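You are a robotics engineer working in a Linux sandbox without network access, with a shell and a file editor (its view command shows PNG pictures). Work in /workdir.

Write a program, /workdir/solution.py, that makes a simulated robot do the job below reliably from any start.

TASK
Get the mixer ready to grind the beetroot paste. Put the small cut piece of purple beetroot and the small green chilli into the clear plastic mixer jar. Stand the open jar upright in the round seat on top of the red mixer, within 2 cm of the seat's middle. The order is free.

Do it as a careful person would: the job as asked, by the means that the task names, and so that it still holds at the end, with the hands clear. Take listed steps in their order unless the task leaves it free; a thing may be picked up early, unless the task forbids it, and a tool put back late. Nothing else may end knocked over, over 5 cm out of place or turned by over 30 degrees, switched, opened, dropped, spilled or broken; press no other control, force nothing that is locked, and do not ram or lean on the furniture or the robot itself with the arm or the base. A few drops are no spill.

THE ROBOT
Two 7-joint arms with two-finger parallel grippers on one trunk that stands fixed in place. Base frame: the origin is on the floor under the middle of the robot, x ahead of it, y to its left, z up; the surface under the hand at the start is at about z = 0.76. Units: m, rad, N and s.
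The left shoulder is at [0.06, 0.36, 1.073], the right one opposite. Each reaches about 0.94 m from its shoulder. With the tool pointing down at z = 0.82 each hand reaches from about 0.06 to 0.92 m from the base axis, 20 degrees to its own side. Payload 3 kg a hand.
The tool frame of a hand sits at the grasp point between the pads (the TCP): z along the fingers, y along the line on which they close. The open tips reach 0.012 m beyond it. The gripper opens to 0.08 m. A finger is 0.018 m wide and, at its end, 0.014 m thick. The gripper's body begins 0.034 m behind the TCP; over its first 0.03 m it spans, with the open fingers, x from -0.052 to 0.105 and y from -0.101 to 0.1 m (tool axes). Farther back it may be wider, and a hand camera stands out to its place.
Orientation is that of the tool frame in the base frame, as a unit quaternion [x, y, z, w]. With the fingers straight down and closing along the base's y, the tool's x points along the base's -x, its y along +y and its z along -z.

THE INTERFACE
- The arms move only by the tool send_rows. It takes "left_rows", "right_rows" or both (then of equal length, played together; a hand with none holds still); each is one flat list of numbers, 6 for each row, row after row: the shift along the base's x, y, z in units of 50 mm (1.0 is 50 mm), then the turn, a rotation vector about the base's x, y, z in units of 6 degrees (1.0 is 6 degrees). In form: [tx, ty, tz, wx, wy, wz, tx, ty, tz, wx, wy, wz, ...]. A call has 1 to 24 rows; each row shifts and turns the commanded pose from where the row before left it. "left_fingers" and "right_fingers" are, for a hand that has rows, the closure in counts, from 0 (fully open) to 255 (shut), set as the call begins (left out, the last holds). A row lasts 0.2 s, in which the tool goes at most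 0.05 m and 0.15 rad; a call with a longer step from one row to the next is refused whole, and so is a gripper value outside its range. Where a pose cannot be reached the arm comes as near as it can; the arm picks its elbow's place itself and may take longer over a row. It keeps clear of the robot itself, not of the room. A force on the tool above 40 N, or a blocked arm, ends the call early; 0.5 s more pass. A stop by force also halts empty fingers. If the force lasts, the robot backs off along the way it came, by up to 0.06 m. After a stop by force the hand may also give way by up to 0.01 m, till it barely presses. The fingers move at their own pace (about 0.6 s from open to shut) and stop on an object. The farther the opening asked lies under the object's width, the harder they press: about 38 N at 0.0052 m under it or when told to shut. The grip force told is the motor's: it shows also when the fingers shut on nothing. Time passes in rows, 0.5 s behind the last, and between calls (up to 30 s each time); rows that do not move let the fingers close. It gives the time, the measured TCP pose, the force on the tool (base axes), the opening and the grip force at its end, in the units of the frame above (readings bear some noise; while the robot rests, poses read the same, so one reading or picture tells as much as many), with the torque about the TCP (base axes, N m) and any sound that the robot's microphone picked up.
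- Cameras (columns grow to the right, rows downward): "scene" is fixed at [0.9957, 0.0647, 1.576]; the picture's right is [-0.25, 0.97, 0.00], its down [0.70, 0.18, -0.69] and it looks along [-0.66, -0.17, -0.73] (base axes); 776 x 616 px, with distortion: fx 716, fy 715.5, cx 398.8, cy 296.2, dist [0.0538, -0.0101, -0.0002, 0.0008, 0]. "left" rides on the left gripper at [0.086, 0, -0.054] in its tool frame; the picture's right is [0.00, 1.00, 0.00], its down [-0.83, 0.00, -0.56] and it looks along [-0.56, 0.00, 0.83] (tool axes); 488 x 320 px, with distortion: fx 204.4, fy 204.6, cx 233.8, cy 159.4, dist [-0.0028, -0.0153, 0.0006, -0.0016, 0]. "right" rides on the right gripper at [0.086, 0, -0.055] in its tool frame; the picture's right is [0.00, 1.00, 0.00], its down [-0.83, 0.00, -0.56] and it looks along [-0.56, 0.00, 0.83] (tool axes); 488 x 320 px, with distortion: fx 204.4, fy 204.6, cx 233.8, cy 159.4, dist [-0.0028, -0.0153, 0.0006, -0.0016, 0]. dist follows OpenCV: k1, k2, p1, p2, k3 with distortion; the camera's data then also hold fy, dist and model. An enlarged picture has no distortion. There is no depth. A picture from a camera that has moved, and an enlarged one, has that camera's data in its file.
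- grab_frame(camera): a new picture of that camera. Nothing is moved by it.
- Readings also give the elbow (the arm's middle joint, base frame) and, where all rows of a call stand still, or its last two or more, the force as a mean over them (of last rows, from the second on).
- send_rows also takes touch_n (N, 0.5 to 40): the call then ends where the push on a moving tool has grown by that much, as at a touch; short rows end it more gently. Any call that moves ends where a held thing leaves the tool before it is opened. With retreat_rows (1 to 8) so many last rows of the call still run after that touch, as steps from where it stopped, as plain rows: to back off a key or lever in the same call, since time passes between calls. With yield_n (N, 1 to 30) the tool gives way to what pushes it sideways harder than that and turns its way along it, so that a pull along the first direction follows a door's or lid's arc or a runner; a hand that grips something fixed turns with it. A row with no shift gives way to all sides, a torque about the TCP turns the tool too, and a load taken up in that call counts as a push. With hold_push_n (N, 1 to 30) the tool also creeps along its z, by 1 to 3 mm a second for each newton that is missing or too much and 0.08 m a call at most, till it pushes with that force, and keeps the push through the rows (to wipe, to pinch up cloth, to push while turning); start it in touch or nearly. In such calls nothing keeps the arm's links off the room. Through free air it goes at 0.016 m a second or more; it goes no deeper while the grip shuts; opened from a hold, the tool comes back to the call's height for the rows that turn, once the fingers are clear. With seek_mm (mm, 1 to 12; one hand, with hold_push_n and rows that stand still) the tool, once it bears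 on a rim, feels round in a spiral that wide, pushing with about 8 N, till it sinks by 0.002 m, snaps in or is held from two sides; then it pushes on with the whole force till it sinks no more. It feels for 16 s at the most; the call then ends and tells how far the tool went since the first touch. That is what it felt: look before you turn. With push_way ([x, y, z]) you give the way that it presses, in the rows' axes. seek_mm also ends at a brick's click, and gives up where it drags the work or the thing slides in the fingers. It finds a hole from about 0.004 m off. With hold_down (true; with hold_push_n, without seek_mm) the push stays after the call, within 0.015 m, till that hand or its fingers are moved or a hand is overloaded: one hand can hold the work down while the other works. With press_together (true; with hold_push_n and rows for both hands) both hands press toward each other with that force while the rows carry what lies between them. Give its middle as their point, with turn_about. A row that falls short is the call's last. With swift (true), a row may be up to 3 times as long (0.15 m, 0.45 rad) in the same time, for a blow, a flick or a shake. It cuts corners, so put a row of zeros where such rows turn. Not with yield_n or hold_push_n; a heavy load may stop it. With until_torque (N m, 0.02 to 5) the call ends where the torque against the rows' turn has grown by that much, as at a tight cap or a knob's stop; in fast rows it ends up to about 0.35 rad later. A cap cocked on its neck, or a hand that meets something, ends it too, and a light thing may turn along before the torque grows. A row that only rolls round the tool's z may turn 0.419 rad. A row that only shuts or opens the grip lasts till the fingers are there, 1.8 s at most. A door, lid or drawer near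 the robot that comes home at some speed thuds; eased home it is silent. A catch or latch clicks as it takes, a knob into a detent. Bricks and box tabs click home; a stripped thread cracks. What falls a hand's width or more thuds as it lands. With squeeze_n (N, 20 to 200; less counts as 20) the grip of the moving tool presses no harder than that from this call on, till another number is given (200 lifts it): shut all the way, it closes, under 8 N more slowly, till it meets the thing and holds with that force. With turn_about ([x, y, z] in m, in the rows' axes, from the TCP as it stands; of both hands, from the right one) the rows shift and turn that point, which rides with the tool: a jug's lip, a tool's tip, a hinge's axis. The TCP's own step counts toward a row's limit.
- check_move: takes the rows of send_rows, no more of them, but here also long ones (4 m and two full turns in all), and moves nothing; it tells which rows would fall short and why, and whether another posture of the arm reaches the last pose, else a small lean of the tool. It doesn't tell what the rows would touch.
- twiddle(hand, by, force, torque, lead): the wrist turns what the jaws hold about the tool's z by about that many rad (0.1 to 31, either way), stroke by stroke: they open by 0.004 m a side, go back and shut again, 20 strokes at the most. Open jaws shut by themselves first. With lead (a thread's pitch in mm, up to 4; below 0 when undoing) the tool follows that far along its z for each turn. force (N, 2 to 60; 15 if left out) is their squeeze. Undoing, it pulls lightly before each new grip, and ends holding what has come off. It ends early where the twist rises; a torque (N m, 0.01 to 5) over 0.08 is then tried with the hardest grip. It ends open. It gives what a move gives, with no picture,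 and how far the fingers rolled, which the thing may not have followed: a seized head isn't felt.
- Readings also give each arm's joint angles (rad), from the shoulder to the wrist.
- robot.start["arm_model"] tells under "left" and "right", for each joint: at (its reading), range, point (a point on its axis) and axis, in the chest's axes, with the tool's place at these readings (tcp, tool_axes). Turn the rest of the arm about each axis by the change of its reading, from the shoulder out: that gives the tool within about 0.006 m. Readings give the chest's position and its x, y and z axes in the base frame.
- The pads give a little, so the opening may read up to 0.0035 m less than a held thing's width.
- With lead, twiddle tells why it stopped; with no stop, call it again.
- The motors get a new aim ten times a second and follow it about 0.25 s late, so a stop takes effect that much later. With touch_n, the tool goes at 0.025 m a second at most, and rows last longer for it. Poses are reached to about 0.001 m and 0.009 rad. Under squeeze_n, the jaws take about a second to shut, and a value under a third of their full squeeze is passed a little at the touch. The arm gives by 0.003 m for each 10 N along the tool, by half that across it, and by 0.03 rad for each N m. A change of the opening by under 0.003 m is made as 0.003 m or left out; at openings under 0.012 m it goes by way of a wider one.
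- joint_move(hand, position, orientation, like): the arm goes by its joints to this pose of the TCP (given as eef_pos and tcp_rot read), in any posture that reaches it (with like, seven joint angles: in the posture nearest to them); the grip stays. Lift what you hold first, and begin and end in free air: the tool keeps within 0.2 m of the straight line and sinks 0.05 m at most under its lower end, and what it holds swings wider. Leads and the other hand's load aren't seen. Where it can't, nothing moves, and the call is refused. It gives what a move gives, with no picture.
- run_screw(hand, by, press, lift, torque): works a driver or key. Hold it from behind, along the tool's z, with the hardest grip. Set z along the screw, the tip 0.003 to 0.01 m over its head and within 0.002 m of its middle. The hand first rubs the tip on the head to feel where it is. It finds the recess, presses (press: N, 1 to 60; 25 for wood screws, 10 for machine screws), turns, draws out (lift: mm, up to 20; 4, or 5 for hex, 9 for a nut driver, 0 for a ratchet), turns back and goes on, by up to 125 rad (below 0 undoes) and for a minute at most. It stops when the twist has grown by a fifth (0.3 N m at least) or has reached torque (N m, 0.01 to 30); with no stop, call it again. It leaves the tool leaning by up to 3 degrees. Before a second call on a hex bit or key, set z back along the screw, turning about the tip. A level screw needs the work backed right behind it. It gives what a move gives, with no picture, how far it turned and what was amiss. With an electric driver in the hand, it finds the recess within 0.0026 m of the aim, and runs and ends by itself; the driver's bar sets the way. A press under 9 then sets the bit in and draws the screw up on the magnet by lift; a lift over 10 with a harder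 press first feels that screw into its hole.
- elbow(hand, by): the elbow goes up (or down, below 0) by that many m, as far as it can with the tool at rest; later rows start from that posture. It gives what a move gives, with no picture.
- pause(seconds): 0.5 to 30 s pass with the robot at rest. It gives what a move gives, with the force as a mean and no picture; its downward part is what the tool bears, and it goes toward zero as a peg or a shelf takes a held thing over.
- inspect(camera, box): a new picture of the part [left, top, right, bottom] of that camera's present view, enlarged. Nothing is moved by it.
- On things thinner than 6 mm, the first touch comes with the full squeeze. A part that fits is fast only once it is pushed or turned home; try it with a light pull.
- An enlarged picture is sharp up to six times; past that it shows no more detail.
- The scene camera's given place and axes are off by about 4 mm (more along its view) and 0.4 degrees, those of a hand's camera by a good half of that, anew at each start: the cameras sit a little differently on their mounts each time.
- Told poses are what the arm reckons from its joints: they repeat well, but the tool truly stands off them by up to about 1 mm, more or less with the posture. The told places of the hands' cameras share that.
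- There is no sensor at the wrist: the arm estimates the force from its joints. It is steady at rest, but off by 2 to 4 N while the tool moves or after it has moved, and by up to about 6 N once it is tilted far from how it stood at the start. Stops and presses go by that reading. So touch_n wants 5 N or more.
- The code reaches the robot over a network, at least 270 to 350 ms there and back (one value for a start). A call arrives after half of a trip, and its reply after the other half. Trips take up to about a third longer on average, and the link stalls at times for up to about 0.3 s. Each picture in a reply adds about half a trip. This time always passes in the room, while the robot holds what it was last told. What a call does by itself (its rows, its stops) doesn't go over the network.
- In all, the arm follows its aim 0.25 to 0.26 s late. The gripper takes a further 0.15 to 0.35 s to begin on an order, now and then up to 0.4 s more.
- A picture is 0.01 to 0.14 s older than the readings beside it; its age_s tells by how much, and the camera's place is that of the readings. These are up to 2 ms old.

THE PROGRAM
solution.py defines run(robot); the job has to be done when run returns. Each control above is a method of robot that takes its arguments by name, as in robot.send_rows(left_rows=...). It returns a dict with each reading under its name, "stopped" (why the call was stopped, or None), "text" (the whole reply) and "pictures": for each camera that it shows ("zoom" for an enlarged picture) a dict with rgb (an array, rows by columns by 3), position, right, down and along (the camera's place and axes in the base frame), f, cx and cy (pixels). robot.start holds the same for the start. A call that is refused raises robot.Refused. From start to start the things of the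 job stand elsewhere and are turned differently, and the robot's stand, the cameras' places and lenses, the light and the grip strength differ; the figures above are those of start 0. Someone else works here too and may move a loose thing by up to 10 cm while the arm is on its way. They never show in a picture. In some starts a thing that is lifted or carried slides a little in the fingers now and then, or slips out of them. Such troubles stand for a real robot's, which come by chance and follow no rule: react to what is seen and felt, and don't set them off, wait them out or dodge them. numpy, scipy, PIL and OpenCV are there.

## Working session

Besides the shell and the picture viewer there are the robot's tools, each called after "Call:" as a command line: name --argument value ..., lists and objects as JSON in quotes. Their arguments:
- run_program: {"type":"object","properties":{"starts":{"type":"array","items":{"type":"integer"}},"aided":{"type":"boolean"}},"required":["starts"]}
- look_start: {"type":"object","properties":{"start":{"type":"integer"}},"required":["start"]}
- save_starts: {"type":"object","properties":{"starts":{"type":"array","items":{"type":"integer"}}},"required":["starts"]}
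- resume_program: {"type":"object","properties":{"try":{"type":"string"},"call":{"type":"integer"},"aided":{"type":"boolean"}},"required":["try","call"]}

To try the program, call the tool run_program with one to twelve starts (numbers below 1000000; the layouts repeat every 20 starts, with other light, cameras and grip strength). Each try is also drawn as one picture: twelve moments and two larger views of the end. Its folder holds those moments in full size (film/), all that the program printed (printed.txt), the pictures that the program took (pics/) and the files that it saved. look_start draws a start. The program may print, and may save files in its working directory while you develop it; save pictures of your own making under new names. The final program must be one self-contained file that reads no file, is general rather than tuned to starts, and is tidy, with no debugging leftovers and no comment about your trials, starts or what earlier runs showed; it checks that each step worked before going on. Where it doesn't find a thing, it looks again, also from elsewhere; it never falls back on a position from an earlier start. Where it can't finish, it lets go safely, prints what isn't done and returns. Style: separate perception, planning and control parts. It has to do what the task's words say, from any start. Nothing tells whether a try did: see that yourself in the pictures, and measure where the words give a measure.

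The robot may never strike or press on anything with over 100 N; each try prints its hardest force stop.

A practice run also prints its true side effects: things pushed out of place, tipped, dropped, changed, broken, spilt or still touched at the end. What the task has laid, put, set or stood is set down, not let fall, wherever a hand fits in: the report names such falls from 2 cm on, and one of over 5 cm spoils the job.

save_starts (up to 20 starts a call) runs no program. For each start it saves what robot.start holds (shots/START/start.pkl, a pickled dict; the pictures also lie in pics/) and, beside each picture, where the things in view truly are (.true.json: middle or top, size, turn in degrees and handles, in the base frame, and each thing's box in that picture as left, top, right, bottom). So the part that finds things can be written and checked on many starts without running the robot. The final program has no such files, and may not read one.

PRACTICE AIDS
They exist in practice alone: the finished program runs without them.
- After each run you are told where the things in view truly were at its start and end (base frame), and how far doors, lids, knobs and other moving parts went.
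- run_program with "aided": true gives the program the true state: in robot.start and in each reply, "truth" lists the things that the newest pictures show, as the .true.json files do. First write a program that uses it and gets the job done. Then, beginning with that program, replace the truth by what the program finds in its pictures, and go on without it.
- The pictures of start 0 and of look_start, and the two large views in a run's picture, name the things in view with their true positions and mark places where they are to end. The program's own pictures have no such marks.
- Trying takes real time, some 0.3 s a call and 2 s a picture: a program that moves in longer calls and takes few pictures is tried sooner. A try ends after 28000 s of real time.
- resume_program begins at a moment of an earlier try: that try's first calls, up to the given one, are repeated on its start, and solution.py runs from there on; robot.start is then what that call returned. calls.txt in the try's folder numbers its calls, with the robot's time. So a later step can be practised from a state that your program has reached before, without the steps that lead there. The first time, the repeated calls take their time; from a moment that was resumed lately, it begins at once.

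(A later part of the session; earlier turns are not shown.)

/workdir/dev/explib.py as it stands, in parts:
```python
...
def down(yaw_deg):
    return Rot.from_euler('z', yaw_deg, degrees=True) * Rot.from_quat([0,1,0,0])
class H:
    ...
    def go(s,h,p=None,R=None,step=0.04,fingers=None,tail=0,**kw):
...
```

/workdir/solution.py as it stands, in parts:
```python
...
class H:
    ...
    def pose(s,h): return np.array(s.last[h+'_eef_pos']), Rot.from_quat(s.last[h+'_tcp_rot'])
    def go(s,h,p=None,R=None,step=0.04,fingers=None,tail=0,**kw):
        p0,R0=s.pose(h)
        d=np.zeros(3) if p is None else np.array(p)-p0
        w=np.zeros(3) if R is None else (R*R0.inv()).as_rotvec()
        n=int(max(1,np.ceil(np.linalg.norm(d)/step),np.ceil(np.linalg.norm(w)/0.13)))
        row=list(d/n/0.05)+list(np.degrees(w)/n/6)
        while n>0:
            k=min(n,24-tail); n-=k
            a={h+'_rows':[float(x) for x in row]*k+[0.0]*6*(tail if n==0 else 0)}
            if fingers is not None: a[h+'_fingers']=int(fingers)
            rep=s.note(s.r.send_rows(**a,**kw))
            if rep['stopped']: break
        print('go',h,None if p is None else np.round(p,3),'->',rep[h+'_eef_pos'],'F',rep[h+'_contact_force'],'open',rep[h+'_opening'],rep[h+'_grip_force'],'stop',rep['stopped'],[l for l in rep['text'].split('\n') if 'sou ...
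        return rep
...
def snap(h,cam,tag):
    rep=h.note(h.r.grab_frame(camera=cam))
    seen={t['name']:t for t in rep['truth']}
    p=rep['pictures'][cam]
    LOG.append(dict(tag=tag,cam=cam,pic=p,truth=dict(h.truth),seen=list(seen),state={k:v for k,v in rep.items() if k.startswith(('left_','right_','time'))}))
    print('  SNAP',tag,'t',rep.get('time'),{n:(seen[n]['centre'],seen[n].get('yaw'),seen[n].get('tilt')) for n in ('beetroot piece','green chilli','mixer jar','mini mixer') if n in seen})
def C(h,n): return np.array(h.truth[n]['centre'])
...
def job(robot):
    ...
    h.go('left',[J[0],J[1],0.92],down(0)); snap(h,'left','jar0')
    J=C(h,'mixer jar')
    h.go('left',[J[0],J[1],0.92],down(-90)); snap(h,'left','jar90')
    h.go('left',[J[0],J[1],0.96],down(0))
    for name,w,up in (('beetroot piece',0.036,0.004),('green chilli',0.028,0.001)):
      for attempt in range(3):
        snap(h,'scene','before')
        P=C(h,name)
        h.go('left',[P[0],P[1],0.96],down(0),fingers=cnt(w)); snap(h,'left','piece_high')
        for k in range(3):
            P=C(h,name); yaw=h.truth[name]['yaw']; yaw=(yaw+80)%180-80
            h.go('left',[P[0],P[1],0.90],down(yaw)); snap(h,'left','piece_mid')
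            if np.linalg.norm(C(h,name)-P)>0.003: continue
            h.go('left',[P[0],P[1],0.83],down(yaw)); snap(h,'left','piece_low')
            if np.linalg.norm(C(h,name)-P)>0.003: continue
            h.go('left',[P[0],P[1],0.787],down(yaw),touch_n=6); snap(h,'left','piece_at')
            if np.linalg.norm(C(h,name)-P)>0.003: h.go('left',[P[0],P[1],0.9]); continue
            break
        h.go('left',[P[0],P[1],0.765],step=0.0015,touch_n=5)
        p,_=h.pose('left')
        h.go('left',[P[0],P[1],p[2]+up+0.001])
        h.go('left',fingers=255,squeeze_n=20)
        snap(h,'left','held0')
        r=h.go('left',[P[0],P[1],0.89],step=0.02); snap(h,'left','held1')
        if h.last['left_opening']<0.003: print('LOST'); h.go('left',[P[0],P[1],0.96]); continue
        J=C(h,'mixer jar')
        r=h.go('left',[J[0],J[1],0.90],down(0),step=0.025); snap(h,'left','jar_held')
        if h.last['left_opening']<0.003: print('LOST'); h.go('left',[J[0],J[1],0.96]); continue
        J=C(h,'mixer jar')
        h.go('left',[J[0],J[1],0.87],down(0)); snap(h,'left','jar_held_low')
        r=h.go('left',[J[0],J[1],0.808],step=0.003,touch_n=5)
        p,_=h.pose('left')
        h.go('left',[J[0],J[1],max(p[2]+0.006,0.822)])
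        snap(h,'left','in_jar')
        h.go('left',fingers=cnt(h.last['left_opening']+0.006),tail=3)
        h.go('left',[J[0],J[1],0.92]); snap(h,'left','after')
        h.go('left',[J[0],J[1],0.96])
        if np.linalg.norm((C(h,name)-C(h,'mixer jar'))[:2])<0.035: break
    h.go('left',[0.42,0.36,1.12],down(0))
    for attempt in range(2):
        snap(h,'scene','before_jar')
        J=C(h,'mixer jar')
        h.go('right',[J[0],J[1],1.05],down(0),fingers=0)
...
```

View /workdir/runs/003_start2/film.png

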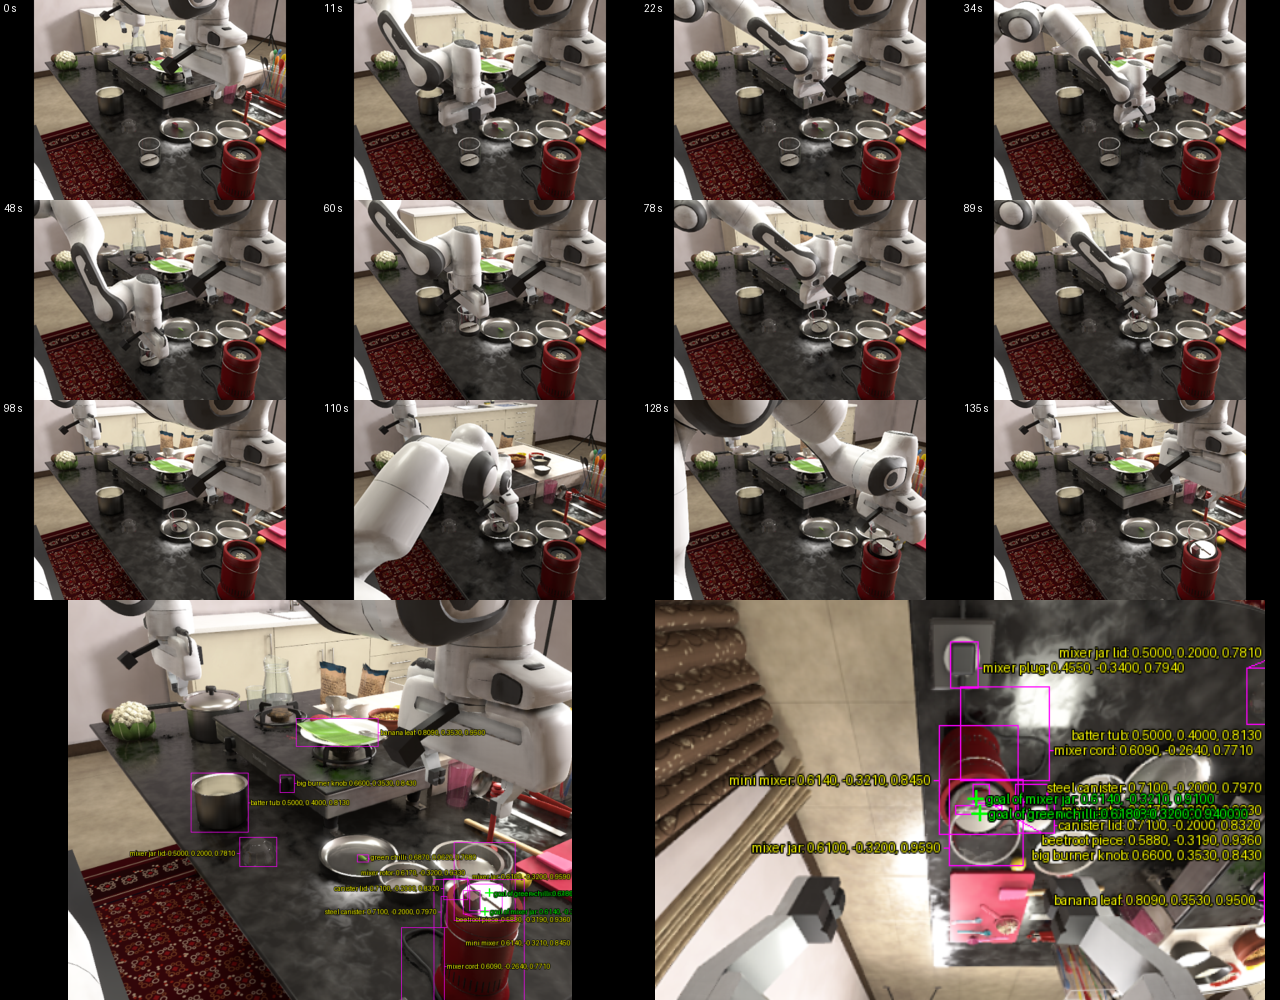

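```bash
cd /workdir; sed -n 9,60p runs/003_start1/printed.txt | sed "s/'beetroot piece'/B/; s/'green chilli'/C/; s/'mixer jar'/J/; s/, 'mini mixer.*//; s/ t None//; s/stop None \[\]//" | grep -v "SNAP piece_\(high\|mid\|low\)" | cut -c1-150 | sed -n 10,36p; sed -n 37,56p runs/003_start0/printed.txt | sed "s/'beetroot piece'/B/; s/'green chilli'/C/; s/'mixer jar'/J/; s/, 'mini mixer.*//; s/ t None//; s/stop None \[\]//" | cut -c1-150 | tail -14
cat dev/explib.py > solution.py; cat >> solution.py <<'E'
def cnt(w): return int(round(255*(1-w/0.08)))
def run(robot):
    h=H(robot)
    J=np.array(h.truth['mixer jar']['centre'])
    h.go('right',[0.45,-0.40,1.15],down(0))
    h.go('left',[J[0],J[1],1.03],down(0))
    h.go('left',[J[0],J[1],0.87],down(0),fingers=255)
    for z in (0.842,0.836,0.832,0.829,0.826,0.823,0.820,0.816):
        h.go('left',[J[0],J[1],z],down(0),fingers=cnt(0.012),step=0.01,tail=2)
        h.go('left',fingers=cnt(0.05),tail=4)
        h.go('left',fingers=cnt(0.012),tail=3)
    h.go('left',[J[0],J[1],0.90],down(0),fingers=cnt(0.004),tail=3)
    for w in (0.008,0.011,0.014,0.006,0.013):
        r=h.go('left',fingers=cnt(w),tail=0); print(r['time'])
    robot.grab_frame(camera='left')
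E
```

```text
go left [0.63 0.15 0.89] -> [0.6297, 0.1494, 0.8902] F [0.6, 1.1, 0.3] open 0.0165 19.3 
  SNAP held1 {B: ([0.63, 0.15, 0.881], 91.0, 0), C: ([0.632, 0.111, 0.768], 93.0, 63), J: ([0.453, -0.079, 0.802], 68.0, 0)}
go left [ 0.453 -0.079  0.9  ] -> [0.4536, -0.0786, 0.9007] F [1.7, 0.5, 1.5] open 0.0165 19.1 
  SNAP jar_held {B: ([0.453, -0.078, 0.891], 2.0, 0), C: ([0.632, 0.111, 0.768], 93.0, 63), J: ([0.453, -0.079, 0.802], 68.0, 0)
go left [ 0.453 -0.079  0.87 ] -> [0.4531, -0.0796, 0.8709] F [0.9, 1.1, 2.5] open 0.0165 19.1 
  SNAP jar_held_low {B: ([0.453, -0.079, 0.86], 1.0, 0), C: ([0.632, 0.111, 0.768], 93.0, 63), J: ([0.453, -0.079, 0.802], 68.0, 0)
go left [ 0.453 -0.079  0.808] -> [0.4533, -0.08, 0.8115] F [-1.2, 0.7, 1.8] open 0.0165 19.4 stop TOUCH21
go left [ 0.453 -0.079  0.822] -> [0.4527, -0.0779, 0.8219] F [0.8, 0.5, 0.9] open 0.0165 19.8 
  SNAP in_jar {B: ([0.452, -0.078, 0.813], 1.0, 0), C: ([0.632, 0.111, 0.768], 93.0, 63), J: ([0.453, -0.078, 0.802], 68.0, 0)
go left None -> [0.4526, -0.0779, 0.8215] F [0.6, 0.8, 0.8] open 0.0176 0.0 
go left [ 0.453 -0.079  0.92 ] -> [0.4525, -0.0796, 0.9194] F [0.3, -0.5, -0.8] open 0.0176 0.1 
  SNAP after {B: ([0.466, -0.076, 0.883], 4.0, 18), C: ([0.632, 0.111, 0.768], 93.0, 63), J: ([0.453, -0.079, 0.901], 68.0, 0)
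go left [ 0.453 -0.079  0.96 ] -> [0.4541, -0.0786, 0.9605] F [0.7, 0.1, -1.2] open 0.0176 0.0 
  SNAP before {B: ([0.467, -0.075, 0.924], 4.0, 18), C: ([0.632, 0.111, 0.768], 93.0, 63), J: ([0.454, -0.079, 0.942], 68.0, 0)
go left [0.632 0.111 0.96 ] -> [0.6308, 0.111, 0.9599] F [0.1, -0.5, 0.4] open 0.0178 0.1 
go left [0.632 0.111 0.9  ] -> [0.6324, 0.1103, 0.8993] F [0.8, 1.7, 2.2] open 0.0178 0.1 
go left [0.632 0.111 0.83 ] -> [0.6322, 0.1111, 0.8331] F [-0.1, -0.7, 7.7] open 0.0178 0.0 
go left [0.632 0.111 0.787] -> [0.6334, 0.1115, 0.8331] F [0.1, -0.5, 5.8] open 0.0178 0.1 stop TOUCH1
  SNAP piece_at {B: ([0.629, 0.125, 0.796], 97.0, 19), C: ([0.634, 0.111, 0.767], 93.0, 52), J: ([0.633, 0.112, 0.814], 161.0, 0)}
go left [0.632 0.111 0.765] -> [0.6334, 0.1113, 0.8333] F [-0.9, -0.4, 4.8] open 0.0178 0.1 stop TOUCH4
go left [0.632 0.111 0.835] -> [0.6307, 0.111, 0.8341] F [-1.4, 0.4, -0.7] open 0.0178 0.0 
go left None -> [0.6309, 0.111, 0.8346] F [-1.1, 0.3, 1.2] open 0.0 8.1 
  SNAP held0 {B: ([0.624, 0.127, 0.795], 95.0, 22), C: ([0.633, 0.112, 0.768], 93.0, 49), J: ([0.627, 0.116, 0.814], 161.0, 6)}
go left [0.632 0.111 0.89 ] -> [0.6319, 0.1108, 0.8901] F [1.2, 0.7, 1.4] open 0.0 7.9 
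  SNAP held1 {B: ([0.617, 0.13, 0.793], 87.0, 30), C: ([0.632, 0.112, 0.768], 92.0, 41), J: ([0.62, 0.115, 0.813], 161.0, 12)}
LOST
go left [0.632 0.111 0.96 ] -> [0.6314, 0.111, 0.9594] F [-0.2, 0.0, 1.8] open 0.0 7.7 
go left [0.582 0.16  0.765] -> [0.5828, 0.1596, 0.7761] F [1.1, 0.9, 0.4] open 0.0276 0.2 stop TOUCH11
go left [0.582 0.16  0.778] -> [0.581, 0.1605, 0.7776] F [1.5, -0.5, -0.7] open 0.0276 0.1 
go left None -> [0.5811, 0.1604, 0.7775] F [1.6, -0.1, -0.7] open 0.0067 23.6 
  SNAP held0 {B: ([0.382, 0.015, 0.787], 1.0, 0), C: ([0.582, 0.16, 0.768], 90.0, 61), J: ([0.384, 0.015, 0.802], 34.0, 0)}
go left [0.582 0.16  0.89 ] -> [0.5822, 0.1597, 0.8902] F [1.1, 0.6, -0.7] open 0.0067 23.1 
  SNAP held1 {B: ([0.382, 0.015, 0.787], 1.0, 0), C: ([0.583, 0.16, 0.881], 90.0, 61), J: ([0.384, 0.015, 0.802], 34.0, 0)}
go left [0.384 0.015 0.9  ] -> [0.385, 0.016, 0.9013] F [1.8, 1.2, 0.1] open 0.0067 23.1 
  SNAP jar_held {B: ([0.382, 0.015, 0.787], 1.0, 0), C: ([0.385, 0.015, 0.892], -3.0, 61), J: ([0.384, 0.015, 0.802], 34.0, 0)
go left [0.384 0.015 0.87 ] -> [0.3832, 0.0143, 0.8696] F [1.3, 1.4, -0.4] open 0.0067 23.5 
  SNAP jar_held_low {B: ([0.382, 0.015, 0.787], 1.0, 0), C: ([0.384, 0.014, 0.86], -3.0, 61), J: ([0.384, 0.015, 0.802], 34.0, 0)
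go left [0.384 0.015 0.808] -> [0.3845, 0.0146, 0.8107] F [1.8, 1.1, 0.7] open 0.0067 23.6 stop TOUCH21
go left [0.384 0.015 0.822] -> [0.3831, 0.015, 0.8221] F [1.7, 1.6, -0.4] open 0.0067 23.6 
  SNAP in_jar {B: ([0.383, 0.015, 0.787], 1.0, 0), C: ([0.384, 0.015, 0.812], -3.0, 61), J: ([0.384, 0.014, 0.802], 34.0, 0)
go left None -> [0.383, 0.015, 0.8218] F [1.6, 1.5, -0.5] open 0.0127 0.1 
```

Call:
run_program --starts '[0]' --aided true

```text
start 0: the program ran to its end; ended at 101 s after 34 calls; force stops 0; side effects: none; picture: runs/004_start0/film.png
truly, at the start (base frame, m): beetroot piece middle [0.58, 0.2, 0.772], turned 90.0 degrees; mixer jar middle [0.383, 0.015, 0.802], turned 34.0 degrees; green chilli middle [0.582, 0.16, 0.768], turned 93.0 degrees; mixer seat top [0.626, -0.253, 0.91], turned 177.0 degrees; mixer safety pin middle [0.627, -0.23, 0.909], slid to -0.0 (shut 0.0, open 0.004); mixer drive coupling middle [0.626, -0.253, 0.907], turned to 0.0 degrees (shut 0.0, open 360.0); mini mixer middle [0.626, -0.253, 0.845], turned 177.0 degrees; mixer knob middle [0.623, -0.31, 0.839], turned to 0.0 degrees (shut 0.0, open 60.0); banana leaf middle [0.709, 0.453, 0.95], its own corners [[0.77, 0.351, 0.954], [0.752, 0.564, 0.955], [0.648, 0.555, 0.959], [0.666, 0.342, 0.958]], 100% lying open; canister lid middle [0.61, -0.1, 0.832], turned 90.0 degrees; steel spoon middle [0.784, 0.379, 0.953], turned 92.0 degrees; big burner knob middle [0.56, 0.453, 0.843], turned to 0.0 degrees (shut 0.0, open 160.0); white plate middle [0.735, 0.453, 0.944], turned 90.0 degrees; small steel plate middle [0.58, 0.17, 0.769], turned 90.0 degrees; mixer jar lid middle [0.4, 0.3, 0.781], turned 90.0 degrees; steel canister middle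 [0.61, -0.1, 0.797], turned 90.0 degrees
truly, at the end (base frame, m): beetroot piece middle [0.58, 0.2, 0.772], turned 90.0 degrees; mixer jar middle [0.384, 0.015, 0.802], turned 37.0 degrees; green chilli middle [0.582, 0.16, 0.768], turned 93.0 degrees; mixer seat top [0.626, -0.253, 0.91], turned 177.0 degrees; mixer rotor middle [0.384, 0.015, 0.776], turned to -0.5 degrees (shut 0.0, open 360.0); idli dish middle [0.595, 0.025, 0.778], turned 90.0 degrees; canister lid middle [0.61, -0.1, 0.832], turned 90.0 degrees; mixer plug middle [0.355, -0.24, 0.794], turned 90.0 degrees; steel canister middle [0.61, -0.1, 0.797], turned 90.0 degrees; small steel plate middle [0.58, 0.17, 0.769], turned 90.0 degrees; mixer jar lid middle [0.4, 0.3, 0.781], turned 90.0 degrees; mixer drive coupling middle [0.626, -0.253, 0.907], turned to 0.0 degrees (shut 0.0, open 360.0); mixer safety pin middle [0.627, -0.23, 0.909], slid to -0.0 (shut 0.0, open 0.004); mixer cord middle [0.518, -0.279, 0.771]; mini mixer middle [0.626, -0.253, 0.845], turned 177.0 degrees; mixer knob middle [0.623, -0.31, 0.839], turned to 0.0 degrees (shut 0.0, open 60.0)
truly, parts that move: mixer safety pin slides from 0 (shut) to 4 (open) mm: -0 at the start, -0 to -0 on the way, -0 at the end; mixer drive coupling turns from 0 (shut) to 360 (open) degrees: 0 at the start, 0 to 0 on the way, 0 at the end; mixer knob turns from 0 (shut) to 60 (open) degrees: 0 at the start, 0 to 0 on the way, 0 at the end; big burner knob turns from 0 (shut) to 160 (open) degrees: 0 at the start, 0 to 0 on the way, 0 at the end; mixer rotor turns from 0 (shut) to 360 (open) degrees: 0 at the start, -0.5 to 0 on the way, -0.5 at the end
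> [0.3833, 0.0149, 0.8357] F [1.0, 0.7, 0.8] open 0.012 0.0 stop None []
go left None -> [0.3835, 0.0138, 0.8393] F [-0.9, -0.1, 9.4] open 0.0416 0.1 stop None []
go left None -> [0.3832, 0.0148, 0.8358] F [1.4, -0.4, 1.6] open 0.0118 0.0 stop None []
go left [0.383 0.015 0.832] -> [0.3832, 0.015, 0.8318] F [1.2, 0.4, 1.2] open 0.0118 0.0 stop None []
go left None -> [0.3838, 0.0141, 0.8355] F [0.1, 0.2, 7.8] open 0.0331 0.1 stop None []
go left None -> [0.3835, 0.0149, 0.832] F [0.3, 0.8, 0.1] open 0.0123 0.1 stop None []
go left [0.383 0.015 0.829] -> [0.3826, 0.0147, 0.8289] F [0.4, 0.7, 0.8] open 0.0123 0.1 stop None []
go left None -> [0.3823, 0.0148, 0.8303] F [1.3, 1.7, 4.3] open 0.0268 0.0 stop None []
go left None -> [0.3821, 0.015, 0.8289] F [1.7, 0.9, 0.5] open 0.0116 0.1 stop None []
go left [0.383 0.015 0.826] -> [0.3835, 0.0153, 0.8265] F [0.6, 0.2, 0.6] open 0.0116 0.0 stop None []
go left None -> [0.3842, 0.0149, 0.8286] F [-0.1, -0.4, 4.6] open 0.0249 0.1 stop None []
go left None -> [0.3835, 0.0148, 0.8254] F [0.8, 1.0, -0.6] open 0.0122 0.0 stop None []
go left [0.383 0.015 0.823] -> [0.3832, 0.0158, 0.8235] F [0.2, 0.2, 0.0] open 0.0122 0.1 stop None []
go left None -> [0.3832, 0.0156, 0.8243] F [0.3, 1.1, 1.4] open 0.0196 0.1 stop None []
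go left None -> [0.3832, 0.0157, 0.8232] F [1.4, 0.5, -0.6] open 0.012 0.0 stop None []
go left [0.383 0.015 0.82 ] -> [0.3834, 0.0148, 0.8203] F [1.7, 0.7, 0.1] open 0.012 0.0 stop None []
go left None -> [0.3834, 0.0148, 0.8203] F [1.6, 1.0, 0.1] open 0.0173 0.1 stop None []
go left None -> [0.3834, 0.0148, 0.8202] F [1.8, 0.6, 0.2] open 0.0116 0.0 stop None []
go left [0.383 0.015 0.816] -> [0.3823, 0.0149, 0.8165] F [1.7, 0.4, -0.2] open 0.0116 0.1 stop None []
go left None -> [0.3823, 0.0149, 0.8165] F [1.8, 0.8, 0.1] open 0.0169 0.1 stop None []
go left None -> [0.3822, 0.015, 0.8164] F [1.7, 0.6, 0.2] open 0.0118 0.0 stop None []
go left [0.383 0.015 0.9  ] -> [0.3834, 0.0148, 0.8998] F [0.6, 0.8, -1.1] open 0.0036 0.1 stop None []
go left None -> [0.3834, 0.0148, 0.8998] F [0.6, 0.6, -1.2] open 0.0074 0.1 stop None []
94.3
go left None -> [0.3834, 0.0148, 0.8998] F [0.7, 0.6, -1.3] open 0.0114 0.0 stop None []
95.8
go left None -> [0.3834, 0.0148, 0.8998] F [0.5, 0.4, -1.3] open 0.0144 0.0 stop None []
97.4
go left None -> [0.3834, 0.0148, 0.8998] F [0.5, 0.4, -1.3] open 0.0067 0.1 stop None []
99.0
go left None -> [0.3834, 0.0148, 0.8998] F [0.7, 0.4, -1.2] open 0.0127 0.0 stop None []
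100.5
```

```bash
cd /workdir; cut -c1-130 runs/004_start0/printed.txt | grep -v "open 0.01[12]" | tail -24
```

```text
go right [ 0.45 -0.4   1.15] -> [0.451, -0.3997, 1.1501] F [-0.2, -0.4, 0.4] open 0.08 0.2 stop None []
go left [0.383 0.015 1.03 ] -> [0.3822, 0.0145, 1.0294] F [1.2, 0.4, 0.1] open 0.08 0.0 stop None []
go left [0.383 0.015 0.87 ] -> [0.3831, 0.0147, 0.87] F [0.8, 0.0, 0.9] open 0.0 23.4 stop None []
go left None -> [0.3834, 0.0157, 0.8423] F [0.7, -0.1, 0.7] open 0.042 0.1 stop None []
go left None -> [0.3835, 0.0138, 0.8393] F [-0.9, -0.1, 9.4] open 0.0416 0.1 stop None []
go left None -> [0.3838, 0.0141, 0.8355] F [0.1, 0.2, 7.8] open 0.0331 0.1 stop None []
go left None -> [0.3823, 0.0148, 0.8303] F [1.3, 1.7, 4.3] open 0.0268 0.0 stop None []
go left None -> [0.3842, 0.0149, 0.8286] F [-0.1, -0.4, 4.6] open 0.0249 0.1 stop None []
go left None -> [0.3832, 0.0156, 0.8243] F [0.3, 1.1, 1.4] open 0.0196 0.1 stop None []
go left None -> [0.3834, 0.0148, 0.8203] F [1.6, 1.0, 0.1] open 0.0173 0.1 stop None []
go left None -> [0.3823, 0.0149, 0.8165] F [1.8, 0.8, 0.1] open 0.0169 0.1 stop None []
go left [0.383 0.015 0.9  ] -> [0.3834, 0.0148, 0.8998] F [0.6, 0.8, -1.1] open 0.0036 0.1 stop None []
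go left None -> [0.3834, 0.0148, 0.8998] F [0.6, 0.6, -1.2] open 0.0074 0.1 stop None []
94.3
95.8
go left None -> [0.3834, 0.0148, 0.8998] F [0.5, 0.4, -1.3] open 0.0144 0.0 stop None []
97.4
go left None -> [0.3834, 0.0148, 0.8998] F [0.5, 0.4, -1.3] open 0.0067 0.1 stop None []
99.0
100.5
```

```bash
cd /workdir; python3 - <<'E'
s=open('runs/003_start0/solution.py').read()
s=s.replace("""        r=h.go('left',[J[0],J[1],0.808],step=0.003,touch_n=5)
        p,_=h.pose('left')
        h.go('left',[J[0],J[1],max(p[2]+0.006,0.822)])
""","""        if h.last['left_opening']<0.003: print('LOST'); h.go('left',[J[0],J[1],0.96]); continue
        J=C(h,'mixer jar')
        h.go('left',[J[0],J[1],0.87],down(0))
        r=h.go('left',[J[0],J[1],0.83 if name[0]=='b' else 0.819],step=0.004,touch_n=5)
""").replace("+0.006),tail=3","+0.005),tail=3")
s=s.replace("def run(robot):\n","def run(robot):\n    import sys; sys.stdout=open('log.txt','w',buffering=1)\n")
s=s.replace("h.go('left',[P[0],P[1],0.96],down(0),fingers=cnt(w)); snap(h,'left','piece_high')","h.go('left',[P[0],P[1],0.98],down(0),fingers=cnt(w)); snap(h,'left','piece_high')")
s=s.replace("h.go('left',[P[0],P[1],0.83],down(yaw)); snap(h,'left','piece_low')","h.go('left',P*[1,1,0]+[0,0,0.875]-0.05*down(yaw).apply([1,0,0]),down(yaw)); snap(h,'left','piece_top'); h.go('left',[P[0],P[1],0.83],down(yaw)); snap(h,'left','piece_low')") if False else s
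s=s.replace("rep['stopped'],[l","str(rep['stopped'])[:70],[l").replace("if 'sound' in l or 'hear' in l","if not l.startswith(('left','right','time','chest','stopped'))")
open('solution.py','w').write(s)
E
```

```text
(no output)
```

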